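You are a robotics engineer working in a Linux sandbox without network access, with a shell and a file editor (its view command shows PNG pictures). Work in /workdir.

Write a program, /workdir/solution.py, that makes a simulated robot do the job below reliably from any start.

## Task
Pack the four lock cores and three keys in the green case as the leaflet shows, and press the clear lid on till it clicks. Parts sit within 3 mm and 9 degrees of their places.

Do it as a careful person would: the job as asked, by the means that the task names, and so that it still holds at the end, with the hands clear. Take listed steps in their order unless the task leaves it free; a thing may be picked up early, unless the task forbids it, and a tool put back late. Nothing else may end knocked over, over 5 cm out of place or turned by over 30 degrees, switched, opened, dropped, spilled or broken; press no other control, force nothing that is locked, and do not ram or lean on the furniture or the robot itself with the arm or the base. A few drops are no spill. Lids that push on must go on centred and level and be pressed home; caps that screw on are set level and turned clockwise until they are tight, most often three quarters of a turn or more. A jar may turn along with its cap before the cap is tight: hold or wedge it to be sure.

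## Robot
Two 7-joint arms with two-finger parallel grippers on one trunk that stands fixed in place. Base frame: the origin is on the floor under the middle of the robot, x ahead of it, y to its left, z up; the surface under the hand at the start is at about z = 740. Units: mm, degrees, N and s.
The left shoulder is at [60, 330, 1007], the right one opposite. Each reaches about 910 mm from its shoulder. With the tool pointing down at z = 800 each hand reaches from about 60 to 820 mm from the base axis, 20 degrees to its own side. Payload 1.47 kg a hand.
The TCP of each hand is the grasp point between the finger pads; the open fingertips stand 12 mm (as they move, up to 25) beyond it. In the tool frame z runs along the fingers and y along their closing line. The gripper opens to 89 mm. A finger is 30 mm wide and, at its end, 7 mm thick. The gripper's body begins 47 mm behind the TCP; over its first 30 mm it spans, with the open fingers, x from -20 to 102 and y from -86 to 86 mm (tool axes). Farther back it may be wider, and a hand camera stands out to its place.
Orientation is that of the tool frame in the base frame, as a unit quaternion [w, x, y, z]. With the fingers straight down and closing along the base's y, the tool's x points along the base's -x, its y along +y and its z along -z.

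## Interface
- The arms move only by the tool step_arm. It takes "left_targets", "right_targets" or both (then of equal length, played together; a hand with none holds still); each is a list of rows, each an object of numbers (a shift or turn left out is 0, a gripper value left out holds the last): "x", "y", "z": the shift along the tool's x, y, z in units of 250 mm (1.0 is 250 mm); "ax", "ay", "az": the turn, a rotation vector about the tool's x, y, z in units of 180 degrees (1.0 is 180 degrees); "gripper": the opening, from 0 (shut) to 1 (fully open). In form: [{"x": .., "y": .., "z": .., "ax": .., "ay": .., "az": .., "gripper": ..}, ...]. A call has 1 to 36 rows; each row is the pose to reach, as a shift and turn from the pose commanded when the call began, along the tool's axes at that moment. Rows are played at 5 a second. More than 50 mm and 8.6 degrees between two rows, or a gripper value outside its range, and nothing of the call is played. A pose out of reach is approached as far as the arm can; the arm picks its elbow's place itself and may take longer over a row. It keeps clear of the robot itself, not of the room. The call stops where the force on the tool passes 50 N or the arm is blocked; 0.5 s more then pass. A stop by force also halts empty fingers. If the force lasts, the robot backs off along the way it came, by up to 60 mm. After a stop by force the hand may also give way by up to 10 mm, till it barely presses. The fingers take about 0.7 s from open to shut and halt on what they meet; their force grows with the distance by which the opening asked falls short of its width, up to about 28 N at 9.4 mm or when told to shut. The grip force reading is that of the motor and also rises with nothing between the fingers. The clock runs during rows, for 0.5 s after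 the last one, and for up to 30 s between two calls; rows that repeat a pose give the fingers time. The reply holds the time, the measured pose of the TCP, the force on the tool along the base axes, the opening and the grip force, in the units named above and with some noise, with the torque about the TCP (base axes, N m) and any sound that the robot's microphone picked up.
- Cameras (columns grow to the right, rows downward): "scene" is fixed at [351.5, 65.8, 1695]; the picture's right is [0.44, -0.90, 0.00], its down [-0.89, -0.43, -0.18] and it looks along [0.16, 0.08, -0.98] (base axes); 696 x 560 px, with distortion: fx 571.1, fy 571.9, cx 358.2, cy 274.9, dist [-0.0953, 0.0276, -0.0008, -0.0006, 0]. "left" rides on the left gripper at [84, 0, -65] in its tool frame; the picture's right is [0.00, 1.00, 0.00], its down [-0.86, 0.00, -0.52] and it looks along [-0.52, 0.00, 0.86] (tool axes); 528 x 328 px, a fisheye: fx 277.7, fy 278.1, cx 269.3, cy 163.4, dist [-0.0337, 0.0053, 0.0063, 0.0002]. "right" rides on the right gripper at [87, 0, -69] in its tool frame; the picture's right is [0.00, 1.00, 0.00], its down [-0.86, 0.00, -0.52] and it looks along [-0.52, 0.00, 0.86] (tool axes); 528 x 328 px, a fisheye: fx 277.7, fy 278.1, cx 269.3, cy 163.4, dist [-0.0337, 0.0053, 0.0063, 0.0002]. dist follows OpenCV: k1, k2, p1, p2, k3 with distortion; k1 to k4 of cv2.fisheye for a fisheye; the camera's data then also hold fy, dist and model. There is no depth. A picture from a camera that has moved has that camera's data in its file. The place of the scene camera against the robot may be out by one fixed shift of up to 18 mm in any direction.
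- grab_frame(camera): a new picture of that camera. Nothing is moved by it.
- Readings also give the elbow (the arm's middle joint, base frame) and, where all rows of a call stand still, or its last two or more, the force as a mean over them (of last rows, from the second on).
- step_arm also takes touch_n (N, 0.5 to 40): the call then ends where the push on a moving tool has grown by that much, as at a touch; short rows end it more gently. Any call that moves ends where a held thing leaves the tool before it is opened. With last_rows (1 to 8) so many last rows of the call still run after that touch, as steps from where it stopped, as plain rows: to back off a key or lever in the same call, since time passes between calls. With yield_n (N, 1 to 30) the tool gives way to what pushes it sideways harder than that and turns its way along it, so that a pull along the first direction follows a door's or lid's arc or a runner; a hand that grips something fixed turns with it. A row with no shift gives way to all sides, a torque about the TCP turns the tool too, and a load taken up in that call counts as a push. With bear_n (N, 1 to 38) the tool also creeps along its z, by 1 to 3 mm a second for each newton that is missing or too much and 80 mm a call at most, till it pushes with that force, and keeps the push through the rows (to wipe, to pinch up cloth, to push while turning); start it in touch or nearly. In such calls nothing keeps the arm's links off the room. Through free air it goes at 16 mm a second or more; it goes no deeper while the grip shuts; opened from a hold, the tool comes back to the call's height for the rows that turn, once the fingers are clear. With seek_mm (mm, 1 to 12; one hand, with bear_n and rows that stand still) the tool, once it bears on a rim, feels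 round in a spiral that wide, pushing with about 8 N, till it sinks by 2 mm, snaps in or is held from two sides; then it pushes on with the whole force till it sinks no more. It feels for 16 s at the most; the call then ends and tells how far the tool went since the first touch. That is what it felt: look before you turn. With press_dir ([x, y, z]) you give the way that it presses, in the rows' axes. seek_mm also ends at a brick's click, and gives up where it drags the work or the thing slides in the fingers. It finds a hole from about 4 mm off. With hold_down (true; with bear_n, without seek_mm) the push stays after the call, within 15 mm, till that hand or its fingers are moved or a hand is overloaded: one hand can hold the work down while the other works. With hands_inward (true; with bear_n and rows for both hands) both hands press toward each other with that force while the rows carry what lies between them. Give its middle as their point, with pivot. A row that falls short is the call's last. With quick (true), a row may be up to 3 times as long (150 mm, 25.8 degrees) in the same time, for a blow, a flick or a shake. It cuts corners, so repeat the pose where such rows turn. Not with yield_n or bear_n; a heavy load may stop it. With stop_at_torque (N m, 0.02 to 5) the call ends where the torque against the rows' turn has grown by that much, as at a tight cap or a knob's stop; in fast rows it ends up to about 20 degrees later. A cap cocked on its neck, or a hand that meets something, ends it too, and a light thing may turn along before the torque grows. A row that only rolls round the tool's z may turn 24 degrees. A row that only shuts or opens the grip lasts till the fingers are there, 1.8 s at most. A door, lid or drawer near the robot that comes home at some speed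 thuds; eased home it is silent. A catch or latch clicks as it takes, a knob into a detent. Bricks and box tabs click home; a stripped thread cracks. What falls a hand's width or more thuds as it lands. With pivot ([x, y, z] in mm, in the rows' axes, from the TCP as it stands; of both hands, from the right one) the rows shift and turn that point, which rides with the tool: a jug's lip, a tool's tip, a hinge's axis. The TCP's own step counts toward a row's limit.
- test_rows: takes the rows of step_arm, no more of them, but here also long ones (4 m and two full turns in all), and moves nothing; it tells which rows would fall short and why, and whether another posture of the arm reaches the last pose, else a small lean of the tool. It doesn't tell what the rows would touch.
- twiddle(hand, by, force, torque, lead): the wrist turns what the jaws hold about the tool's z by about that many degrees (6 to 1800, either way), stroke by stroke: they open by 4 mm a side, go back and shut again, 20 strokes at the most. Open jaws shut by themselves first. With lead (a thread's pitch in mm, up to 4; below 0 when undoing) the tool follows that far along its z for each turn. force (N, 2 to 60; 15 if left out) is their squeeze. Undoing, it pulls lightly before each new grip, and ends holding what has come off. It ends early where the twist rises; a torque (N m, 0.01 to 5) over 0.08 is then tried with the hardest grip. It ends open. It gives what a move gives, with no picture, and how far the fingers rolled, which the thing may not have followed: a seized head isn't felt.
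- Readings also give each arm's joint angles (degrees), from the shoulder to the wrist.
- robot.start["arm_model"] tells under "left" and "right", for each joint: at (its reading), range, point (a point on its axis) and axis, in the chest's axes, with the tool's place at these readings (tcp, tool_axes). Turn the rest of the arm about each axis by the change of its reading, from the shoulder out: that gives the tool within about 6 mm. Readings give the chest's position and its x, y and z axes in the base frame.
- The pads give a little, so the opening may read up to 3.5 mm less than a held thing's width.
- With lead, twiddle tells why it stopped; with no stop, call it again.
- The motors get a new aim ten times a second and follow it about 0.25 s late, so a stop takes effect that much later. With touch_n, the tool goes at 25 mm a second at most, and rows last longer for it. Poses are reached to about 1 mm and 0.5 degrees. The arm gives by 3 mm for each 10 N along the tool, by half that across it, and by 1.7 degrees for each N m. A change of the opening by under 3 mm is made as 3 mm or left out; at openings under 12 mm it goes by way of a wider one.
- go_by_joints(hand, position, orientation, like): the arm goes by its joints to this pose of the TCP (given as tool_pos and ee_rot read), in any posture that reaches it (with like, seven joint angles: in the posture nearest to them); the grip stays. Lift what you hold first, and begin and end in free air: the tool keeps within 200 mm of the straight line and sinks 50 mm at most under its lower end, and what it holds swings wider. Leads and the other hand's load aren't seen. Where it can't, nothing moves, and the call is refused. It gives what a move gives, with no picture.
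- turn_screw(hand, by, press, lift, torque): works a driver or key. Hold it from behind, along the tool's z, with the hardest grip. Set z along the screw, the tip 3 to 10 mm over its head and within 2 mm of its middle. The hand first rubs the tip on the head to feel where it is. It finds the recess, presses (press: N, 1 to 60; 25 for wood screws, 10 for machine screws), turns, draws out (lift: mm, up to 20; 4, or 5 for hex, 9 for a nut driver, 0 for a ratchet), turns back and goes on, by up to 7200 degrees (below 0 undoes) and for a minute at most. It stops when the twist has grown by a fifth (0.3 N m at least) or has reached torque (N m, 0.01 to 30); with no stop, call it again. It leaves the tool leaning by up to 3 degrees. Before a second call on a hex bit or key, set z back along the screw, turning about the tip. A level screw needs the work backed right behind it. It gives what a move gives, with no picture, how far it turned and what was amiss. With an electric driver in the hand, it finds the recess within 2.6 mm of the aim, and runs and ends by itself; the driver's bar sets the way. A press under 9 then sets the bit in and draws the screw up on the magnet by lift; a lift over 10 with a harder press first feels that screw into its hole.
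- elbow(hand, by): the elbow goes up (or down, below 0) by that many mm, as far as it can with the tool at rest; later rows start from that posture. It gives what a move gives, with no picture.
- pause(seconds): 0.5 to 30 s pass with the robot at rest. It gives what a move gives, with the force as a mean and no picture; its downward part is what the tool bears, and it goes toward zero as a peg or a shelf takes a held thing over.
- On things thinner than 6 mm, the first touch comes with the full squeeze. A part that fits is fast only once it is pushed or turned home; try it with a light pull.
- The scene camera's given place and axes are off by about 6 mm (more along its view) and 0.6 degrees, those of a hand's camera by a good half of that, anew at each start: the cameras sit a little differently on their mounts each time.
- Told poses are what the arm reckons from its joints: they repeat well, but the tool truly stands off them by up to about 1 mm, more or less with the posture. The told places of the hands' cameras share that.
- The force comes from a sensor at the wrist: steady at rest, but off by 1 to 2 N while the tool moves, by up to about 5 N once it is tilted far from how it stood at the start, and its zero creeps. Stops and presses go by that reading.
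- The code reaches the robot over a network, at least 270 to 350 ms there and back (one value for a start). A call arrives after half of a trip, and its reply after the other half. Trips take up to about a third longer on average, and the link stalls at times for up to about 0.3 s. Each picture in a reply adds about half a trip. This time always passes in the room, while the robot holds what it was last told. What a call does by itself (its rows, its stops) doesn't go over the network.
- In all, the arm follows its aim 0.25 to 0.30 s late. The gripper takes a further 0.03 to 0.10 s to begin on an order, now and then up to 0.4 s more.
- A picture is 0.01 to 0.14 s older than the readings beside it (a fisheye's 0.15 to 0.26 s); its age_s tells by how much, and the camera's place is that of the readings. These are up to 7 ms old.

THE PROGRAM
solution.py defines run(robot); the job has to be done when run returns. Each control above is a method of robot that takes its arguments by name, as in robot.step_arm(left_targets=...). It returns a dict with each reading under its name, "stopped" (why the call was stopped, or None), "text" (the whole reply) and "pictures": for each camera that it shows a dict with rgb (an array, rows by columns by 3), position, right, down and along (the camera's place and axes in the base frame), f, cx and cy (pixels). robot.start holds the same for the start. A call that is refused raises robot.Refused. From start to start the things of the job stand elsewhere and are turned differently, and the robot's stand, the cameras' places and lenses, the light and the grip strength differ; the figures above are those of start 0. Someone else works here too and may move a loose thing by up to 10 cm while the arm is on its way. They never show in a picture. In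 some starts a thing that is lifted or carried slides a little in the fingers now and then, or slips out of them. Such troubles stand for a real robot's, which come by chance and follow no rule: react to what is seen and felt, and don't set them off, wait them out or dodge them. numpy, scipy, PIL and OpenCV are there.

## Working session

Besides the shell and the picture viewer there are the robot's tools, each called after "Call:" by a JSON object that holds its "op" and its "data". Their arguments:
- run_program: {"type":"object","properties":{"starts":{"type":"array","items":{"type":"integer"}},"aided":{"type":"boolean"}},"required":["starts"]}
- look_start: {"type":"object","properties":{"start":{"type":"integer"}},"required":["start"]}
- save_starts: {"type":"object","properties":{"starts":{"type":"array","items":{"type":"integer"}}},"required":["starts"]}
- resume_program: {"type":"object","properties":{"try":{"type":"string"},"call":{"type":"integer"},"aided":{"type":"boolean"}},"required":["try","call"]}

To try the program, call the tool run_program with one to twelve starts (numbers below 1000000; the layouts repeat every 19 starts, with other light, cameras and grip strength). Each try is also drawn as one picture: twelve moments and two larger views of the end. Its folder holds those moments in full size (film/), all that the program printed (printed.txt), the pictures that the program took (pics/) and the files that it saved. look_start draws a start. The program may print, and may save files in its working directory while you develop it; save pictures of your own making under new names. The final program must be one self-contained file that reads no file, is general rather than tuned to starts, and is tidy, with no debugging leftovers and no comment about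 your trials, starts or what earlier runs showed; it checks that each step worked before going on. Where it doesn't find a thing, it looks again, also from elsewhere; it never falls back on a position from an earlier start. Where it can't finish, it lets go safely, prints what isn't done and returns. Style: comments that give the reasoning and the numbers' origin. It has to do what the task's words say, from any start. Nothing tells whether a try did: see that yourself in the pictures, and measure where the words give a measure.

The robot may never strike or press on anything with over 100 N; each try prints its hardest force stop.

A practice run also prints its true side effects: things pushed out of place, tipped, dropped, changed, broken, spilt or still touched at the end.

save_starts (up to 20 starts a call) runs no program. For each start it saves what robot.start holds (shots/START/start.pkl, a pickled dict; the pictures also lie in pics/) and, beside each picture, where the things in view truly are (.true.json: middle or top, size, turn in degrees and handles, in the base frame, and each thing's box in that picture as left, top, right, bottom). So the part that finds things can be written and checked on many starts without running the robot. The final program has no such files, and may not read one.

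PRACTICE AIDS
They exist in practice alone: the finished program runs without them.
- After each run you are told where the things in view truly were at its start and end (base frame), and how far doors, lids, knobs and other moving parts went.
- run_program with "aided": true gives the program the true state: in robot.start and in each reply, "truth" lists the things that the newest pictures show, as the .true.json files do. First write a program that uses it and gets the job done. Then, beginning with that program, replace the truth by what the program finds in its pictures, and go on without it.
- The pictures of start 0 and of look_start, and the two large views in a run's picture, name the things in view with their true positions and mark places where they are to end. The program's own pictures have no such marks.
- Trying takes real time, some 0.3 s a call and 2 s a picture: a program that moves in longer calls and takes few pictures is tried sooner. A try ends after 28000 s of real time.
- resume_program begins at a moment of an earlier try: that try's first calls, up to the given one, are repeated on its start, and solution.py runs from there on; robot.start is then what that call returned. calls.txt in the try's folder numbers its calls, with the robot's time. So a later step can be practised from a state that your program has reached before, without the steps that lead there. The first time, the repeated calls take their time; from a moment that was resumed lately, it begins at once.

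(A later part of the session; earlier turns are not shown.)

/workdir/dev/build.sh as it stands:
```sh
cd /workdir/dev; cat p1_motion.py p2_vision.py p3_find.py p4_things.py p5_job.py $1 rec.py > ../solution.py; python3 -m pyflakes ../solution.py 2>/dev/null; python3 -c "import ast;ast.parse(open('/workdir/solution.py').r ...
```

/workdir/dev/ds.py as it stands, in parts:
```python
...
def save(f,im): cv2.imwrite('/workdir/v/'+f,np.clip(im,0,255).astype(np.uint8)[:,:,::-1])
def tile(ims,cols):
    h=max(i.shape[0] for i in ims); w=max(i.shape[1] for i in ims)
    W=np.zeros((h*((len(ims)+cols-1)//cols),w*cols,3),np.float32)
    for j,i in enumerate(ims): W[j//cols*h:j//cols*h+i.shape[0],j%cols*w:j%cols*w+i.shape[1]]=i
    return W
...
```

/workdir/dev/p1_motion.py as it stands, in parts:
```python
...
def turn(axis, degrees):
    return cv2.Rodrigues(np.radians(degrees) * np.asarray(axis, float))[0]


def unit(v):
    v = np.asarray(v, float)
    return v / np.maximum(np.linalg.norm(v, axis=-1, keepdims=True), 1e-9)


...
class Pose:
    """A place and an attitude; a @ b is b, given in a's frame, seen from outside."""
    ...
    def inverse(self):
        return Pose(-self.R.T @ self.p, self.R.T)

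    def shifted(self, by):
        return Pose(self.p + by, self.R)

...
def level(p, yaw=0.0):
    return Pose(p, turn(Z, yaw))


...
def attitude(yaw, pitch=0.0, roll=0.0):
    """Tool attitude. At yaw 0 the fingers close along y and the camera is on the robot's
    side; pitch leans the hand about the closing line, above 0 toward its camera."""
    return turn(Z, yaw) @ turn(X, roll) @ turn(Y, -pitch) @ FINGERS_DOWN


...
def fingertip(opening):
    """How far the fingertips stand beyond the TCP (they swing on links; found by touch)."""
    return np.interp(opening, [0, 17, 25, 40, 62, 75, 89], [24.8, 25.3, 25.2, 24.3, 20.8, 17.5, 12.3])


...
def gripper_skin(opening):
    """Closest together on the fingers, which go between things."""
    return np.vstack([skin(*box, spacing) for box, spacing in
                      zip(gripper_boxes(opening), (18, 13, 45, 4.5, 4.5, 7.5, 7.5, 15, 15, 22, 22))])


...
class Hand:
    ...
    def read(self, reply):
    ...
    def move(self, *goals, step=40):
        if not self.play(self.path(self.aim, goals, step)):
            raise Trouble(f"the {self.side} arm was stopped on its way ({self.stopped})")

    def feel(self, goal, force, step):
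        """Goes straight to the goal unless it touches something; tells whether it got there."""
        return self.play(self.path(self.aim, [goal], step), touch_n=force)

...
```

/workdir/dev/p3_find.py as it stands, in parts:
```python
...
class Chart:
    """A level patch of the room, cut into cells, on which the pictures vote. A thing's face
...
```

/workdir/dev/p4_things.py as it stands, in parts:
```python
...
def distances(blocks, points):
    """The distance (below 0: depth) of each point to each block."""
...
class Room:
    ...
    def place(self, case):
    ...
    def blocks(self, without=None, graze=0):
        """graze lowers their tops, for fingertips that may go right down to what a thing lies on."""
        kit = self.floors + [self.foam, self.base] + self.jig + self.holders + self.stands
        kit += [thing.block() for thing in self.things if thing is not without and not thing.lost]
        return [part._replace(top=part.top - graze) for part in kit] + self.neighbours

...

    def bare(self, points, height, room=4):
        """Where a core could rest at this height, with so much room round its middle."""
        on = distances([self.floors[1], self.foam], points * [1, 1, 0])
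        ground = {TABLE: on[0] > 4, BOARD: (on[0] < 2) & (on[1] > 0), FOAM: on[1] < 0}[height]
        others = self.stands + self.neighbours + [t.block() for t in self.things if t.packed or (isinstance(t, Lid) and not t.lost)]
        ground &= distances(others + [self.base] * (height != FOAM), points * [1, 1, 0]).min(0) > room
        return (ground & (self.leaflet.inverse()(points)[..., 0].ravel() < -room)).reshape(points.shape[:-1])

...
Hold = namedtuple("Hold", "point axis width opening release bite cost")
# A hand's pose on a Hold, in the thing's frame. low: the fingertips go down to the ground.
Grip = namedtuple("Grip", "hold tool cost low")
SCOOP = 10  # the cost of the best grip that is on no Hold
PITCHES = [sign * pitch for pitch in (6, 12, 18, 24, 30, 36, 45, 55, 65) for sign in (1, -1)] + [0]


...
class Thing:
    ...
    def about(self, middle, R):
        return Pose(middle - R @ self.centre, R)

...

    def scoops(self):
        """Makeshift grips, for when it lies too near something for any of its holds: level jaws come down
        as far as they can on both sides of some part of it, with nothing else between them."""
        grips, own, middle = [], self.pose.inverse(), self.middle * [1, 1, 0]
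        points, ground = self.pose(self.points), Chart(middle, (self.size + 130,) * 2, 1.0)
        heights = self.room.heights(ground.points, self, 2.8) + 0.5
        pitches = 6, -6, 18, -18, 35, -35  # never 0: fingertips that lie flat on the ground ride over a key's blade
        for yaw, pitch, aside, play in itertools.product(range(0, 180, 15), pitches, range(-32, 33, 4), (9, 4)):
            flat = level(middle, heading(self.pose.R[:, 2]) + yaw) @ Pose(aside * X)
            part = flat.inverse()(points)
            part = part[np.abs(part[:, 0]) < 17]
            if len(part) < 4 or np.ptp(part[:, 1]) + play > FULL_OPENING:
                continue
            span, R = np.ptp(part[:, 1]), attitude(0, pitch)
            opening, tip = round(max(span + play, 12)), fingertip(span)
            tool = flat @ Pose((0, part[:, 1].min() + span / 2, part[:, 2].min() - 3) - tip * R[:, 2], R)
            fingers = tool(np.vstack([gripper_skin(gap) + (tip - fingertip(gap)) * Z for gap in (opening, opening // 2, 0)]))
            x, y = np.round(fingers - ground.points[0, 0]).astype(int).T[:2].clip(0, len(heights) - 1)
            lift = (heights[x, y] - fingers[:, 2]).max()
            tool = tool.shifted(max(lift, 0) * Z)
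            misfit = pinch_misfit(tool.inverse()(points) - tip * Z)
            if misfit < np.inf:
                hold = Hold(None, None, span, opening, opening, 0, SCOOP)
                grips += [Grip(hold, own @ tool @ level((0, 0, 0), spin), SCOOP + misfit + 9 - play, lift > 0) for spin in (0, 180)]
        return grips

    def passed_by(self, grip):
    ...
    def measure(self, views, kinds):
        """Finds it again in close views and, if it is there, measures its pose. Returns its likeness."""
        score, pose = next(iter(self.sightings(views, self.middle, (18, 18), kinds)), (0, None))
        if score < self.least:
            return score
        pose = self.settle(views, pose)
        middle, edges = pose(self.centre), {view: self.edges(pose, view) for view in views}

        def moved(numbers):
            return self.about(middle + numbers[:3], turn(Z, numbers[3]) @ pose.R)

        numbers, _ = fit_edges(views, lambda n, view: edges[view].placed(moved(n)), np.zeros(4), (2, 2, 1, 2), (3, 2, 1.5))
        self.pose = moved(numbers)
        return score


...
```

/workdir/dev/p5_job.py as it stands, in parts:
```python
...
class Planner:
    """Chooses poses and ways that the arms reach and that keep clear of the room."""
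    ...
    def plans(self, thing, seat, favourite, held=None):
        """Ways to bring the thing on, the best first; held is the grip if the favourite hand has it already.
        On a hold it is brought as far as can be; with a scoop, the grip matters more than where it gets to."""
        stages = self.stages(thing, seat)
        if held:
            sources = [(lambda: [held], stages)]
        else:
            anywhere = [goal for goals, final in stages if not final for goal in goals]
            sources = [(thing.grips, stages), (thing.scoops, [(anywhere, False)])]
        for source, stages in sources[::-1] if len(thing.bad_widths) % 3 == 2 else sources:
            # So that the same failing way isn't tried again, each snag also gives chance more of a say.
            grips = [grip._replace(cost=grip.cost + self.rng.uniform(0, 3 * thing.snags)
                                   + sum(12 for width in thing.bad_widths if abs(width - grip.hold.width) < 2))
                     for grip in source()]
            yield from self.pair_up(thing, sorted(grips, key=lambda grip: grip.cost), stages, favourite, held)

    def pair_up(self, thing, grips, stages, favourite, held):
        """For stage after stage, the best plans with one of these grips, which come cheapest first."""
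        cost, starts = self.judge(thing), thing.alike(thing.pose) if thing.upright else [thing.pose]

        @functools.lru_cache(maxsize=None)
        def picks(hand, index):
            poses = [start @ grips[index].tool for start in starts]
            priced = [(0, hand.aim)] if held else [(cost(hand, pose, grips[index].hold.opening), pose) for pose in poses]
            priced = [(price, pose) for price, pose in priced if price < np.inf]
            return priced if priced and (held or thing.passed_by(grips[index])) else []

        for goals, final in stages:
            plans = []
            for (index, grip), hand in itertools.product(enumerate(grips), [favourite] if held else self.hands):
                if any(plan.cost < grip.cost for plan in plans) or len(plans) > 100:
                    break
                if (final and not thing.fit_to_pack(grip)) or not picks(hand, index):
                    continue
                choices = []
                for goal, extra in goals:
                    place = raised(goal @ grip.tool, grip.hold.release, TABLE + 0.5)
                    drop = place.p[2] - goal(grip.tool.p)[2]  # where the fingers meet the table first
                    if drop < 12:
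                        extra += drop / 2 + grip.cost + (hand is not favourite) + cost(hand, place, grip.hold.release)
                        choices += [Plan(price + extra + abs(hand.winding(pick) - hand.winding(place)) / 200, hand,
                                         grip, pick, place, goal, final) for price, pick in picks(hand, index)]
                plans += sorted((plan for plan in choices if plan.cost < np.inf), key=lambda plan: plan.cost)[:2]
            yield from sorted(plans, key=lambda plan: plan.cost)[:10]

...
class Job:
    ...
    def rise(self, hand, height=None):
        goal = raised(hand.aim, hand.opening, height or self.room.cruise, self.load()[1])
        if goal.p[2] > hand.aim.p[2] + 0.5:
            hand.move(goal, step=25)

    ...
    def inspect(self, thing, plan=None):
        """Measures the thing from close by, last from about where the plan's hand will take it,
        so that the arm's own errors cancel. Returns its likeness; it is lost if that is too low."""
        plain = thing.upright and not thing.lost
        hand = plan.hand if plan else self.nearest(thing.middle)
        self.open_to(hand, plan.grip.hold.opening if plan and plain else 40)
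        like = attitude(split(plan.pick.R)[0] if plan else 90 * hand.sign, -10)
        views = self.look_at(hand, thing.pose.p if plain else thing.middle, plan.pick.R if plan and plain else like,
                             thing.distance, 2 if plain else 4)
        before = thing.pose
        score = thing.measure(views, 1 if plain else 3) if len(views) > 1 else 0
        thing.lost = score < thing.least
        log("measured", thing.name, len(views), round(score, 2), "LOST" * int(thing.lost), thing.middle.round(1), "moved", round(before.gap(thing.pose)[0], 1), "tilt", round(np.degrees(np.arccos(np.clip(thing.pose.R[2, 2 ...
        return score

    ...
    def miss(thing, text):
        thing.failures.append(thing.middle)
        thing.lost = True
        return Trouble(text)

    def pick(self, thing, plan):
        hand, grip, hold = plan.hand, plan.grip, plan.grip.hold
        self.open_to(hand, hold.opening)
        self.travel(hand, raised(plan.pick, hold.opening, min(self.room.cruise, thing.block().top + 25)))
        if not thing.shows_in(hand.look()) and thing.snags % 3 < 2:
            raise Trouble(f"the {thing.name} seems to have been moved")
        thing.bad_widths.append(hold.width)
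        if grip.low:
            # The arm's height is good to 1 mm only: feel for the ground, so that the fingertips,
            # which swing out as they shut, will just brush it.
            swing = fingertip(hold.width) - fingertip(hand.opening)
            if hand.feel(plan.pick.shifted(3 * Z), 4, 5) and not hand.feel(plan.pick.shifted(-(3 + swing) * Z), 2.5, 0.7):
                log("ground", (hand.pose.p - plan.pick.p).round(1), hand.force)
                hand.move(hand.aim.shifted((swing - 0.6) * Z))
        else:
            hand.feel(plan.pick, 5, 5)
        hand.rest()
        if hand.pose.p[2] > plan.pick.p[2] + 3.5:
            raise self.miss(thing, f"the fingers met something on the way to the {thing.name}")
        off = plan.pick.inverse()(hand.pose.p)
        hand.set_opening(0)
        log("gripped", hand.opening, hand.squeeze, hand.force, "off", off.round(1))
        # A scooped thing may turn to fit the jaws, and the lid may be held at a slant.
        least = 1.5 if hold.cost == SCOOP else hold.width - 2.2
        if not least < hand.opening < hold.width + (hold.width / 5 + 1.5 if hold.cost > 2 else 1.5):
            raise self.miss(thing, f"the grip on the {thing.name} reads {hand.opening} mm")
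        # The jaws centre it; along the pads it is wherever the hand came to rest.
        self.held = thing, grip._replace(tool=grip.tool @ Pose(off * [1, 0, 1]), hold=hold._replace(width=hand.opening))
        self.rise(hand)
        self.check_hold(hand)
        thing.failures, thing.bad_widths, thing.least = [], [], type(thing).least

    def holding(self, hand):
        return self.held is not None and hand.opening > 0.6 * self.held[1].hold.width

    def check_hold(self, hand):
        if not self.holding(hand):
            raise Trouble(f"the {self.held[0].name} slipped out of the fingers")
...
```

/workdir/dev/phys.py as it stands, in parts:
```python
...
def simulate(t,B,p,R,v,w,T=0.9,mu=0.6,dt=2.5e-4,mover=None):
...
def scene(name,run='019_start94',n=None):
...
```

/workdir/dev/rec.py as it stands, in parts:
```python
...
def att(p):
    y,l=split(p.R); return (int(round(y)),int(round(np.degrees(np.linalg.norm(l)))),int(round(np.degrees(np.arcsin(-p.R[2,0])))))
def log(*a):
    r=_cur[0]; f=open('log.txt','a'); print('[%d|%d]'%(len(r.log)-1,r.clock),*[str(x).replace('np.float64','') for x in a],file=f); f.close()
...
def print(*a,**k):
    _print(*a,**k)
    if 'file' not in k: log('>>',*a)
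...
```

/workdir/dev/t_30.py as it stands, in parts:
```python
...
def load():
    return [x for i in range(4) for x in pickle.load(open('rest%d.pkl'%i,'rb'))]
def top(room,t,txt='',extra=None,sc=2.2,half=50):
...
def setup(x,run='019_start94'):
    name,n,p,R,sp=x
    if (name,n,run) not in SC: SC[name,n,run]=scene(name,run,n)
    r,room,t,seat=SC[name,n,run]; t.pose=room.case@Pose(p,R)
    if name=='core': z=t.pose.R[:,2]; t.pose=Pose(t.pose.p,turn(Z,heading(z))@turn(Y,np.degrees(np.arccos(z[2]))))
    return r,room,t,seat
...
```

```bash
cd /workdir/dev; cat phys.py | head -60; cat ins.py
```

```text
# batched toy rigid-body simulation, to get many realistic resting poses offline
from ins import *
def contact(B,P):
    x,y,yaw,hx,hy,top,rad=np.array(B,np.float32).T[...,None]
    p=P.reshape(-1,3); c,s=np.cos(np.radians(yaw)),np.sin(np.radians(yaw))
    idx=np.where(p[:,2]<top.max())[0]; p=p[idx]
    dx,dy=p[:,0]-x,p[:,1]-y; a,b=dx*c+dy*s,dy*c-dx*s; u,v=np.abs(a)-hx,np.abs(b)-hy
    aside=np.where(rad>0,np.hypot(a,b)-rad,np.maximum(u,v)); ab=p[:,2]-top
    d=np.maximum(aside,ab); k=d.argmin(0); j=np.arange(len(p)); dd=d[k,j]; m=dd<0; k,j=k[m],j[m]
    a,b,u,v,aside,ab=(z[k,j] for z in(a,b,u,v,aside,ab)); r=rad[k,0]>0; h=np.hypot(a,b)+1e-6
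    na=np.where(r,a/h,np.sign(a)*(u>v)); nb=np.where(r,b/h,np.sign(b)*(u<=v)); c,s=c[k,0],s[k,0]
    n=np.c_[na*c-nb*s,na*s+nb*c,0*na]; n[ab>aside]=Z
    return idx[j],-dd[m],n
def simulate(t,B,p,R,v,w,T=0.9,mu=0.6,dt=2.5e-4,mover=None):
    pts=t.points[::2]; com=np.array([0,0,-14.5 if isinstance(t,Key) and not t.brass else -15.5 if isinstance(t,Key) else -12.7 if isinstance(t,Core) else -18]); pts=(pts-com).astype(np.float32); I=((pts**2).sum(1).mean()*np.eye(3)-pts.T@pts/len(pts))*0.8; Ii=np.linalg.inv(I)
    p=p+R@com; N=len(p); K=8e5
    for st in range(int(T/dt)):
        r=pts@R.transpose(0,2,1).astype(np.float32); P=r+p[:,None].astype(np.float32)
        i,pen,n=contact(B,P); b=i//len(pts); rr=r.reshape(-1,3)[i]
        cnt=np.bincount(b,minlength=N)[b]; vel=v[b]+np.cross(w[b],rr); vn=(vel*n).sum(1)
        fn=np.maximum(K*np.minimum(pen,2)-700*vn,0)/cnt; vt=vel-vn[:,None]*n; sp=np.linalg.norm(vt,axis=1)+1e-6
        f=fn[:,None]*n-vt*(np.minimum(mu*fn,900*sp/cnt)/sp)[:,None]; tq=np.cross(rr,f)
        F=np.stack([np.bincount(b,f[:,a],N) for a in range(3)],1)-9810*Z; Tq=np.stack([np.bincount(b,tq[:,a],N) for a in range(3)],1)
        v=v+dt*F; w=(w+dt*np.einsum('nij,jk,nlk,nl->ni',R,Ii,R,Tq,optimize=False))*(1-dt*(2 if st*dt<.5 else 25))
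        p=p+dt*v; R=Rotation.from_rotvec(w*dt).as_matrix()@R
    return p-R@com,R,np.linalg.norm(v,axis=1)
def scene(name,run='019_start94',n=None):
    r=Run(run); room=r.room; t=make(name,room); room.things=[t]; t.lost=False
    n={'lock core':2,'black key':5,'brass key':6,'lid':7}[t.name] if n is None else n
    for i in range(7):
        u=make((['core']*4+['black']*2+['brass'])[i],room); u.lost=False
        if i<n: u.pose=u.nests()[i if i<4 else i-4]; u.packed=True
        elif i>=4 and (i>n or t.name=='lock core'): u.pose=u.nests()[i-1]
        else: continue
        room.things.append(u)
    room.leaflet=room.board@Pose((175,0,-9))
    return r,room,t,t.nests()[n if n<4 else n-4 if n<7 else 0]
if __name__=='__main__':
    out=[]; rng=np.random.default_rng(int(sys.argv[1])); N=50
    for name,n in [[('black',4),('black',5)],[('brass',6),('core',2)]][int(sys.argv[1])%2]:
        r,room,t,seat=scene(name,n=n); t0=time.time()
        if name=='core': a=room.case(np.c_[rng.uniform(-110,100,N),rng.uniform(-200,200,N),np.zeros(N)])
        else: a=np.tile(t.nests()[n-1].p,(N,1))
        s=np.clip(rng.uniform(-0.4,1,N),0,1)[:,None]; p=a+(seat.p-a)*s; p[:,2]=826+t.height-np.where(s[:,0]==0,rng.uniform(0,10,N),0)
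        R=Rotation.from_rotvec(rng.normal(size=(N,3))*0.06).as_matrix()@np.array([turn(Z,rng.choice([0,0,1])*rng.uniform(0,180)) for _ in range(N)])
        v=unit((seat.p-a)*[1,1,0])*(s>0)*rng.uniform(0,200,(N,1))+rng.normal(size=(N,3))*25
        B=[b for b in room.blocks(t) if b not in room.neighbours]
        P,R,sp=simulate(t,B,p,R,v,rng.normal(size=(N,3))*2)
        out+=[(name,n,(room.case.inverse()@Pose(a,b)).p,(room.case.inverse()@Pose(a,b)).R,c) for a,b,c in zip(P,R,sp)]
        print(name,time.time()-t0,np.percentile(sp,[50,90,100]))
    pickle.dump(out,open('rest%s.pkl'%sys.argv[1],'wb'))
from rp import *
import re
def make(n,room): return Core(room,Pose()) if 'core' in n or 'matched' in n else Lid(room,Pose()) if 'lid' in n else Key(room,Pose(),'fitting' in n or 'brass' in n)
def inspects(pat):
    for d in sorted(glob.glob('/workdir/runs/'+pat)):
        n=d.split('/')[-1]
        ls=open(d+'/log.txt').read().split('\n'); r=None; name=None
        for l in ls:
            m=re.match(r'\[\d+\|\d+\] plan (lock core|black key|brass key|lid)',l)
            if m: name=m[1]
            m=re.match(r'\[(\d+)\|\d+\] measured \[(.*?)\] \[(.*?)\]',l)
            if not m: continue
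            r=r or Run(n); i=int(m[1]); p=np.array(m[3].split(),float); dp=np.array(m[2].split(),float)
            sh=[x for x in r.shots if x['i']<=i and 'inspect' in x['tag']][-2:]; hv=[x for x in r.shots if i<x['i']<i+12 and 'pick' in x['tag']][:1]
            key={'lock core':'matched','lid':'lid'}.get(name,'key')
            T=[t for x in sh+hv for t in x['truth'] if key in t['name']]
            if not T: continue
            t=min(T,key=lambda t:np.linalg.norm((np.array(t['centre'])-p)[:2]))
            yield dict(run=r,n=n,name=name,old=p,before=p-dp,truth=t,shots=sh,hover=hv)

from drops import crop,drops
def draw(v,t,half,size,txt=''):
    c=t.middle; im=crop(v,c,half,size); px=(v.project(t.pose(t.edges(t.pose,v).points))-v.project(c)+half)*size/2/half
    for p in px: cv2.circle(im,tuple(np.round(p).astype(int)),1,(255,0,0),-1)
    cv2.putText(im,txt,(3,14),0,.45,(255,255,0),1); return im
```

```bash
cd /workdir; for s in 1 3; do grep "measured brass" runs/023_start$s/log.txt | awk '{print $6,$7,$8,$9,$10,$11,$12,$13,$14}' | head -8; done; for s in 116 118 120 121 125; do echo == $s; grep "measured b.* key 4\|plan b.* key.*hold 2\|gripped\|grip on\|met some" runs/024_start$s/log.txt | grep -v LOST | grep -B1 -A2 "hold 2" | grep -v "^--" | cut -c1-150| head -14; done
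```

```text
0.8 [ 623.9 -168.8 773.1] moved 1.8 tilt 3
0.87 [441.1 7.9 741.7] moved 2.8 tilt 90 156
0.77 [441.8 11.2 741.5] moved 4.3 tilt 90 154
0.87 [441. 10.5 741.3] moved 0.9 tilt 90 153
0.86 [441.5 11.3 741.4] moved 1.3 tilt 90 152
0.87 [440.8 10.1 741.2] moved 1.0 tilt 90 151
0.86 [440.4 9.2 741.7] moved 0.7 tilt 90 150
0.86 [440.2 10.5 741.2] moved 2.4 tilt 90 147
0.77 [ 572.6 -166.3 773.5] moved 2.2 tilt 3
0.86 [391.2 8.4 741.7] moved 1.6 tilt 90 153
0.86 [392.3 13.1 741.5] moved 5.5 tilt 90 151
0.86 [391.5 14. 741.5] moved 1.2 tilt 90 152
0.86 [393.7 19.7 741.5] moved 6.6 tilt 90 151
0.86 [393.4 19.4 741.3] moved 0.4 tilt 90 151
0.85 [393.2 18.6 741.6] moved 1.6 tilt 90 152
0.86 [392.3 18.4 741.5] moved 0.9 tilt 90 152
== 116
[409|669] measured black key 4 0.66  [ 493.2 -168.8  747.3] moved 2.9 tilt 73 24
[410|669] plan black key right hold 2 12 23.9 low final False cost 20.0 pick (-171, 6, -6) place (-126, 6, -6) goal [-142.6  140.5  -21.2]
[421|689] gripped 22.4 28.0 [-0.2 -0.3  0.7] off [0.3 0.2 1.1]
[446|726] measured black key 4 0.77  [434.9  41.5 743. ] moved 11.8 tilt 90 55
[657|1083] measured black key 4 0.52  [562.  -66.8 795.5] moved 70.6 tilt 106 -86
[658|1083] plan black key right hold 2 12 24.7 low final False cost 23.2 pick (172, 6, -6) place (-55, 6, -6) goal [-172.    49.1  -33.5]
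[668|1104] gripped 25.5 28.3 [ 0.1 -0.2  1. ] off [0.2 0.2 0.9]
[707|1170] measured black key 4 0.83  [443.8 -12.2 742.9] moved 0.6 tilt 90 134
[758|1264] measured black key 4 0.74  [494.4 -19.8 747.3] moved 0.8 tilt 101 146
[759|1264] plan black key right hold 2 11 24.8 low final False cost 21.9 pick (176, 6, 6) place (176, 6, 6) goal [-169.8   52.1  -33.3]
[770|1286] gripped 26.0 27.9 [ 0.1 -0.2  1. ] off [ 0.5 -0.3  0.6]
[778|1297] plan black key right hold 2 11 7.3  final False cost 20.6 pick (146, 6, 6) place (-124, 6, 6) goal [-163.4   19.5  -33.3]
[795|1323] measured black key 4 0.75  [440.9 -39.9 742.9] moved 0.4 tilt 90 147
[807|1343] gripped 22.1 27.7 [-2.   0.   0.8] off [-0.4  0.2 -0.1]
== 118
[493|773] measured black key 4 0.54  [570.3   5.6 763.9] moved 45.3 tilt 90 -95
[511|804] plan black key right hold 2 99 48.0 low final False cost 105.0 pick (-177, 6, -6) place (-115, 6, -6) goal [-171.5  130.5  -25.2]
[519|817] plan black key right hold 2 99 48.0 low final False cost 104.7 pick (-177, 6, -6) place (-115, 6, -6) goal [-171.5  130.5  -25.2]
[571|910] measured black key 4 0.6  [483.3  -5.2 752.6] moved 17.9 tilt 80 23
[588|951] measured black key 4 0.58  [483.2  -5.2 751.5] moved 17.1 tilt 76 23
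[698|1139] plan black key left hold 2 21 22.1 low final False cost 29.9 pick (-157, 6, 6) place (-157, 6, 6) goal [-128.4  -30.3  -26.2]
[708|1160] gripped 22.0 27.7 [ 0.1 -2.2  1.7] off [ 0.5 -0.   2.9]
[735|1199] measured black key 4 0.72  [390.3 -70.8 742.5] moved 7.4 tilt 90 23
[854|1400] measured black key 4 0.64  [391.1 -71.8 743.3] moved 1.3 tilt 90 23
[855|1400] plan black key right hold 2 12 24.0 low final False cost 25.3 pick (-172, 6, 6) place (-40, 6, 6) goal [-171.5  130.5  -33.5]
[866|1423] gripped 24.4 28.3 [-0.2 -0.3  1.2] off [0.5 0.3 0.7]
[891|1461] measured black key 4 0.69  [391.1  88.4 742.5] moved 1.3 tilt 90 154
== 120
== 121
[327|536] measured black key 4 0.76  [ 560.4 -199.6  752. ] moved 0.6 tilt 90 38
[328|536] plan black key right hold 2 54 38.1 low final False cost 63.6 pick (173, 6, -6) place (-70, 6, -6) goal [-171.1  130.9  -33.5]
[339|557] gripped 0.0 22.0 [-0.5  1.3  3.9] off [-0.1 -0.1  0.5]
[339|557] >> the grip on the black key reads 0.0 mm; trying again
[375|620] measured black key 4 0.73  [ 560.9 -197.9  751.8] moved 0.9 tilt 90 32
[376|620] plan black key right hold 2 65 17.7 low final False cost 79.8 pick (-178, 6, 6) place (-55, 6, 6) goal [-171.1  130.9  -33.5]
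[387|640] gripped 0.0 22.7 [ 0.8 -1.4  2.7] off [ 0.3 -0.3  0.2]
[387|640] >> the grip on the black key reads 0.0 mm; trying again
[423|709] measured black key 4 0.65  [ 563.2 -192.4  752.3] moved 1.2 tilt 90 10
[424|709] plan black key right hold 2 26 7.2 low final False cost 46.0 pick (-170, 6, 6) place (-25, 6, 6) goal [-171.1  130.9  -33.5]
[435|729] gripped 7.3 28.0 [ 0.4 -0.9  1.6] off [ 0.3 -0.2  0. ]
[460|771] measured black key 4 0.73  [390.4  39.  742.5] moved 2.0 tilt 90 155
== 125
[490|819] measured black key 4 0.7  [ 637.1 -124.9  753.4] moved 3.1 tilt 90 82
[491|819] plan black key right hold 2 21 48.0 low final False cost 30.4 pick (172, 6, -6) place (-115, 6, -6) goal [-172.2  129.6  -33.5]
[502|841] gripped 47.9 27.6 [0.5 0.5 1.5] off [0.1 0.2 0.5]
[527|878] measured black key 4 0.69  [438.9  39.9 742.7] moved 1.5 tilt 90 156
```

```bash
cd /workdir/dev; cp p4_things.py old/p4_c7.py; cp p5_job.py old/p5_c7.py
python3 - <<'E'
s=open('p4_things.py').read()
def rep(a,b):
    global s
    assert s.count(a)==1,(s.count(a),a)
    s=s.replace(a,b)
rep('''    def bare(self, points''','''    def relief(self, thing):
        """A quick function that tells how far points round this thing have to be lifted to clear all else."""
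        chart = Chart(thing.middle, (thing.size + 170,) * 2, 1.0)
        heights = self.heights(chart.points, thing, 2.8) + 0.5

        def lift(points):
            cells = np.round(points - chart.points[0, 0]).astype(int).clip(0, len(heights) - 1)
            return max((heights[cells[..., 0], cells[..., 1]] - points[..., 2]).max(), 0)

        return lift

    def bare(self, points''')
rep('''# A hand's pose on a Hold, in the thing's frame. low: the fingertips go down to the ground.
Grip = namedtuple("Grip", "hold tool cost low")
SCOOP = 10  # the cost of the best grip that is on no Hold
''','''# A hand's pose on a Hold, in the thing's frame. low: the fingertips go down to the ground.
# With a shift it is no grip at all, but a push with the shut fingertips.
Grip = namedtuple("Grip", "hold tool cost low shift", defaults=[None])
SCOOP, PUSH = 10, 24  # the costs of the best grip that is on no Hold, and of the best push
''')
rep('''    def scoops(self):
''','''    def makeshifts(self):
        lift = self.room.relief(self)
        return self.scoops(lift) + ([] if self.upright else self.pushes(lift))

    def scoops(self, lift):
''')
rep('''        grips, own, middle = [], self.pose.inverse(), self.middle * [1, 1, 0]
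        points, ground = self.pose(self.points), Chart(middle, (self.size + 130,) * 2, 1.0)
        heights = self.room.heights(ground.points, self, 2.8) + 0.5
''','''        grips, own, middle, points = [], self.pose.inverse(), self.middle * [1, 1, 0], self.pose(self.points)
''')
rep('''            fingers = tool(np.vstack([gripper_skin(gap) + (tip - fingertip(gap)) * Z for gap in (opening, opening // 2, 0)]))
            x, y = np.round(fingers - ground.points[0, 0]).astype(int).T[:2].clip(0, len(heights) - 1)
            lift = (heights[x, y] - fingers[:, 2]).max()
            tool = tool.shifted(max(lift, 0) * Z)
''','''            up = lift(tool(np.vstack([gripper_skin(gap) + (tip - fingertip(gap)) * Z for gap in (opening, opening // 2, 0)])))
            tool = tool.shifted(up * Z)
''')
rep('''SCOOP + misfit + 9 - play, lift > 0) for spin in (0, 180)]
        return grips
''','''SCOOP + misfit + 9 - play, up > 0) for spin in (0, 180)]
        return grips

    def pushes(self, lift):
        """Straight pushes that bring it out into the open, with the shut fingers' broad or narrow side."""
        grips, own, points, tip = [], self.pose.inverse(), self.pose(self.points), fingertip(0)
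        hold, passable = Hold(None, None, 0, 0, 0, 0, PUSH), np.maximum(points[:, 2] + 2, self.room.heights(points, self))
        walls = [part for part in self.room.blocks(self) if part.top > points[:, 2].min() + 2] + self.room.floors[1:]
        sides = [(90, pitch, 7, 15) for pitch in (6, -6, 25, -25)] + [(0, pitch, 15, 7) for pitch in (-6, -20)]
        for angle, length in itertools.product(range(0, 360, 15), (30, 45, 60)):
            way = level(self.middle * [1, 1, 0], self.room.case.yaw + angle)
            steps, part = np.arange(0, length + 1, 5)[:, None, None] * way.R[:, 0], way.inverse()(points)
            if (self.room.heights(points + steps, self) > passable).any():
                continue
            crowding = max(35 - np.abs(distances(walls, way(length * X))).min(), 0)
            for (yaw, pitch, ahead, across), aside in itertools.product(sides, range(-12, 13, 2)):
                rear, R = part[np.abs(part[:, 1] - aside) < across + 2, 0].min(initial=0), attitude(yaw, pitch)
                shank = 6.5 * (ahead < across and np.ptp(part[:, 2]) > 7)
                tool = way @ Pose((rear - ahead - shank - 3, aside, part[:, 2].min() - 3) - tip * R[:, 2], R)
                first, up = (lift(tool(gripper_skin(0)) + moved) for moved in (0, steps))
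                tool = tool.shifted(up * Z)
                met = tool.inverse()(points - steps[:4])
                if ((np.abs(met[..., :2]) < (14, 6)).all(-1) & (met[..., 2] < tip - 1)).any(0).sum() > 3:
                    cost = PUSH + crowding / 2 + abs(aside) / 2 + ahead / 5 + steps[-1, 0, 0] / 30
                    grips += [Grip(hold, own @ tool @ level((0, 0, 0), spin), cost, first > max(up - 1, 0), steps[-1, 0])
                              for spin in (0, 180)]
        return grips
''')
rep('''        self.pose = moved(numbers)
        return score
''','''        # Where only its top face stands out from the ground, it seems to float a little.
        points = moved(numbers)(self.points)
        self.pose = moved(numbers).shifted(-np.clip((points[:, 2] - self.room.heights(points, self)).min(), 0, 3) * Z * (not self.upright))
        return score
''')
s=s.replace('''        self.pose = moved(numbers).shifted(-np.clip((points[:, 2] - self.room.heights(points, self)).min(), 0, 3) * Z * (not self.upright))
''','''        afloat = (points[:, 2] - self.room.heights(points, self)).min() if pose.R[2, 2] < 0.997 else 0
        self.pose = moved(numbers).shifted(-np.clip(afloat, 0, 3) * Z)
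''')
open('p4_things.py','w').write(s)

s=open('p5_job.py').read()
rep("(thing.scoops, [(anywhere, False)])]","(thing.makeshifts, [(anywhere, False)])]")
rep('''                for goal, extra in goals:
''','''                for goal, extra in goals if grip.shift is None else [(thing.pose.shifted(grip.shift), 0)]:
''')
rep('''    def pick(self, thing, plan):
        hand, grip, hold = plan.hand, plan.grip, plan.grip.hold
''','''    def come_down(self, thing, plan):
        """Brings the fingers down beside the thing, after a last look that it is still there."""
        hand, grip, hold = plan.hand, plan.grip, plan.grip.hold
''')
rep('''            raise self.miss(thing, f"the fingers met something on the way to the {thing.name}")
        off = plan''','''            raise self.miss(thing, f"the fingers met something on the way to the {thing.name}")

    def push(self, thing, plan):
        """Slides the thing out of a tight place. It may turn off on the way, so it is then looked for."""
        hand, shift = plan.hand, plan.grip.shift
        self.come_down(thing, plan)
        start = hand.aim.shifted(0.8 * Z)
        hand.move(start)
        hand.feel(start.shifted(shift), 6, 4)
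        log("pushed", shift.round(), (hand.pose.p - start.p).round(1), hand.force)
        thing.failures.append(thing.middle)
        thing.pose, thing.lost = thing.pose.shifted(hand.pose.p - start.p), True
        hand.move(hand.aim.shifted(-3 * unit(shift) + 2 * Z))
        self.rise(hand)

    def pick(self, thing, plan):
        hand, grip, hold = plan.hand, plan.grip, plan.grip.hold
        self.come_down(thing, plan)
        off = plan''')
rep('''            hand = plan.hand
            self.pick(thing, plan)
''','''            if plan.grip.shift is not None:
                return self.push(thing, plan)
            hand = plan.hand
            self.pick(thing, plan)
''')
rep("with a scoop, the grip matters","with a makeshift, the grip matters")
open('p5_job.py','w').write(s)
E
cat > t_33.py <<'E'
from t_30 import *
C=[('024_start114',(538.9,-7.5,753.6),93,-146),('024_start122',(631.2,-161.2,750.5),90,163),('024_start122',(622.2,-156.1,750.5),90,169),('024_start127',(676.6,-59.7,750.5),90,174),('024_start127',(671.8,-57.1,750.5),90,169)]
ims=[]
for run,m,tilt,hd in C:
    r,room,t,seat=scene('brass',run,6); t.pose=t.about(np.array(m),turn(Z,hd)@turn(Y,tilt)); H=list(r.hands.values())
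    for k in range(3):
        t0=time.time(); plan=next(Planner(room,H).plans(t,seat,H[1]),None)
        if plan is None: print(run,'none'); ims.append(top(room,t,'none',sc=2,half=75)); continue
        g=plan.grip; sk=gripper_skin(g.hold.opening); sk=sk[sk[:,2]>fingertip(g.hold.opening)-1]; sk=np.vstack([plan.pick(sk)]+([plan.place(sk)] if g.shift is not None else []))
        ims.append(top(room,t,'c%.0f/%.0f %s %s'%(g.cost,plan.cost,att(plan.pick),'low'*int(g.low)),sk,sc=2,half=75)); print(run,round(g.cost),g.shift,round(time.time()-t0,1))
        t.bad_widths.append(g.hold.width); t.snags+=1
save('a.png',tile(ims,6))
E
sh build.sh; cat ds.py | head -12; python3 t_33.py
```

```text
import lg,glob,pickle,numpy as np,cv2,sys,time
src=''.join(open('/workdir/dev/'+f).read() for f in sorted(__import__('os').listdir('/workdir/dev')) if f[0]=='p' and f[1].isdigit() and f.endswith('.py'))
exec(compile(src,'sol','exec'))
RUNS=sorted(glob.glob('/workdir/runs/00[789]_start*'),key=lambda s:int(s.split('start')[1]))+['/workdir/runs/006_start28']
def toolpose(r,side):
    w,x,y,z=r[side+'_ee_rot']; return Pose(r[side+'_tool_pos'],Rotation.from_quat([x,y,z,w]).as_matrix())
def shots(run):
    L=lg.load(run); out=[]; last=L[0][2]; truth=[]
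    for n,a,r in L:
        truth+=r.get('truth',[])
        if n!='grab_frame': last=r; continue
        c=a['camera']; s=dict(tag=r['tag'],cam=c,pic=r['pictures'][c],truth=r.get('truth'))
024_start114 38 [-29.99994556  -0.05715237   0.        ] 1.0
024_start114 50 [-29.99994556  -0.05715237   0.        ] 0.9
024_start114 66 [-29.99994556  -0.05715237   0.        ] 0.9
024_start122 37 None 1.0
024_start122 36 [-29.9990103   -0.24368231   0.        ] 0.8
024_start122 49 None 0.9
024_start122 none
024_start122 none
024_start122 none
024_start127 36 [-29.99911854   0.22997148   0.        ] 1.0
024_start127 47 [-29.99911854   0.22997148   0.        ] 1.0
024_start127 62 [-29.99911854   0.22997148   0.        ] 0.9
024_start127 none
024_start127 none
024_start127 none
```

View /workdir/v/a.png

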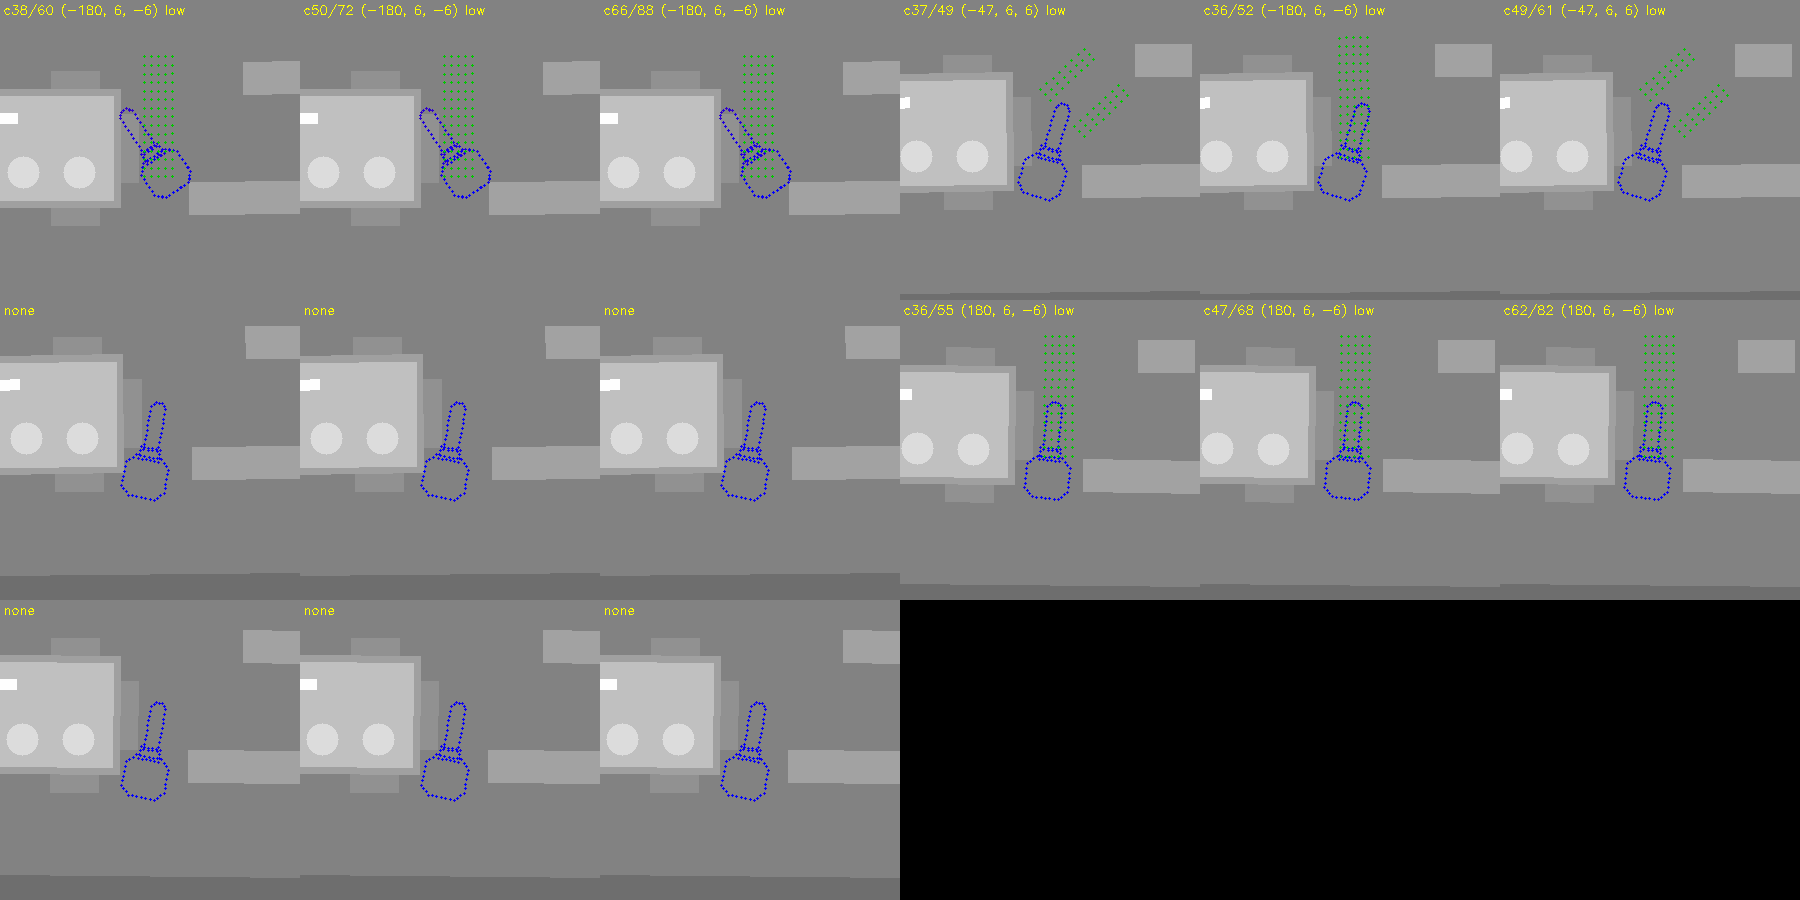

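```bash
cd /workdir/dev; python3 - <<'E'
s=open('p4_things.py').read()
def rep(a,b):
    global s
    assert s.count(a)==1,(s.count(a),a)
    s=s.replace(a,b)
rep("SCOOP, PUSH = 10, 24","SCOOP, PUSH = 10, 16")
rep("itertools.product(range(0, 360, 15), (30, 45, 60))","itertools.product(range(0, 360, 15), (15, 20, 25, 35, 50))")
rep("crowding = max(35 - np.abs(distances(walls, way(length * X))).min(), 0)","crowding = max(28 - np.abs(distances(walls, self.pose(self.holds[0].point) * [1, 1, 0] + steps[-1])).min(), 0)")
rep("cost = PUSH + crowding / 2 + abs(aside) / 2 + ahead / 5 + steps[-1, 0, 0] / 30","cost = PUSH + 0.8 * crowding + abs(aside) / 2 + ahead / 5 + steps[-1, 0, 0] / 30")
open('p4_things.py','w').write(s)
E
cat > t_34.py <<'E'
from t_30 import *
# more resting poses of keys dropped along their real paths
rng=np.random.default_rng(int(sys.argv[1])+50); out=[]; N=90
name,n=[('brass',6),('black',5)][int(sys.argv[1])%2]
r,room,t,seat=scene(name,n=n)
p=room.case(np.c_[rng.uniform(-30,45,N),rng.uniform(-125,-50,N),np.zeros(N)]); p[:,2]=826+t.height
R=Rotation.from_rotvec(rng.normal(size=(N,3))*0.08).as_matrix()
P,R,sp=simulate(t,[b for b in room.blocks(t) if b not in room.neighbours],p,R,rng.normal(size=(N,3))*30,rng.normal(size=(N,3))*2)
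pickle.dump([(name,n,(room.case.inverse()@Pose(a,b)).p,(room.case.inverse()@Pose(a,b)).R,c) for a,b,c in zip(P,R,sp)],open('rest%d.pkl'%(4+int(sys.argv[1])),'wb'))
E
cat > t_35.py <<'E'
from t_30 import *
D=[x for i in range(6) for x in pickle.load(open('rest%d.pkl'%i,'rb')) if x[4]<20]
def chain(x):
    r,room,t,seat=setup(x); H=list(r.hands.values()); out=[]; t.bad_widths=[]
    for k in range(3):
        plan=next(Planner(room,H).plans(t,seat,H[1]),None)
        if plan is None: out.append(('N',99,None,None,None,0)); break
        g=plan.grip; kind='P' if g.shift is not None else 'S' if g.hold.cost==SCOOP else 'H'
        out.append((kind,g.cost,(plan.pick.p,plan.pick.R),g.shift,(t.pose.p,t.pose.R),g.hold.opening))
        if kind!='P': break
        t.pose=t.pose.shifted(g.shift-3*unit(g.shift)); Q=t.pose(t.points); t.pose=t.pose.shifted(-max((Q[:,2]-room.heights(Q,t)).min(),0)*Z); t.bad_widths.append(0)
    return out
if __name__=='__main__':
    part=int(sys.argv[1]); pickle.dump({k:chain(x) for k,x in enumerate(D) if k%2==part},open('ch%d.pkl'%part,'wb'))
E
cat > t_36.py <<'E'
from t_35 import *
import collections
C={**pickle.load(open('ch0.pkl','rb')),**pickle.load(open('ch1.pkl','rb'))}
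lab=lambda c:''.join(s[0] if s[0]!='S' else 's' if s[1]<28 else 'S' for s in c)
for n in ('black','brass','core'): print(n,collections.Counter(lab(c) for k,c in C.items() if D[k][0]==n).most_common())
ims=[]
for k,c in sorted(C.items()):
    if lab(c)[-1] in 'SNP':
        r,room,t,seat=setup(D[k]); s=c[0]; sk=None
        if s[0]!='N':
            sk=gripper_skin(s[5]); sk=Pose(*s[2])(sk[sk[:,2]>fingertip(s[5])-1]); sk=sk if s[3] is None else np.vstack([sk,sk+s[3]])
        ims.append(top(room,t,'%d %s %s t%d c%d'%(k,D[k][0][:3],lab(c),np.degrees(np.arccos(t.pose.R[2,2])),s[1]),sk,sc=1.7,half=50))
print(len(ims)); save('a.png',tile(ims[:60],10))
E
(python3 t_34.py 0 & python3 t_34.py 1; wait); python3 t_33.py; (timeout 450 python3 t_35.py 0 & timeout 450 python3 t_35.py 1; wait); python3 t_36.py
```

```text
024_start114 34 [-24.99995463  -0.04762698   0.        ] 1.3
024_start114 50 [-14.99997278  -0.02857619   0.        ] 1.3
024_start114 59 [-14.99997278  -0.02857619   0.        ] 1.2
024_start122 27 [-24.99917525  -0.20306859   0.        ] 1.2
024_start122 38 [-24.99917525  -0.20306859   0.        ] 1.2
024_start122 37 None 1.1
024_start122 24 [-19.9993402   -0.16245487   0.        ] 1.1
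024_start122 38 [-19.9993402   -0.16245487   0.        ] 1.1
024_start122 50 [-19.9993402   -0.16245487   0.        ] 1.1
024_start127 24 [-24.99926545   0.1916429    0.        ] 1.2
024_start127 35 [-24.0978353    6.65539884   0.        ] 1.2
024_start127 50 [-24.99926545   0.1916429    0.        ] 1.2
024_start127 26 [-19.99941236   0.15331432   0.        ] 1.1
024_start127 35 [-19.99941236   0.15331432   0.        ] 1.1
024_start127 53 [-19.99941236   0.15331432   0.        ] 1.0Traceback (most recent call last):
  File "/workdir/dev/t_36.py", line 3, in <module>
    C={**pickle.load(open('ch0.pkl','rb')),**pickle.load(open('ch1.pkl','rb'))}
                     ~~~~^^^^^^^^^^^^^^^^
FileNotFoundError: [Errno 2] No such file or directory: 'ch0.pkl'
```

```bash
cd /workdir/dev; (OMP_NUM_THREADS=1 python3 t_35.py 0 & OMP_NUM_THREADS=1 python3 t_35.py 1; wait); python3 t_36.py
```

```text
black [('H', 134), ('s', 67), ('Ps', 41), ('PH', 31), ('PS', 8), ('S', 5), ('PPP', 2), ('PPS', 1), ('PPs', 1)]
brass [('H', 84), ('s', 29), ('Ps', 22), ('PH', 22), ('PPs', 9), ('PS', 7), ('PPS', 7), ('S', 6), ('PPP', 2), ('PN', 2)]
core [('H', 75), ('s', 10), ('PH', 7), ('Ps', 2)]
40
```

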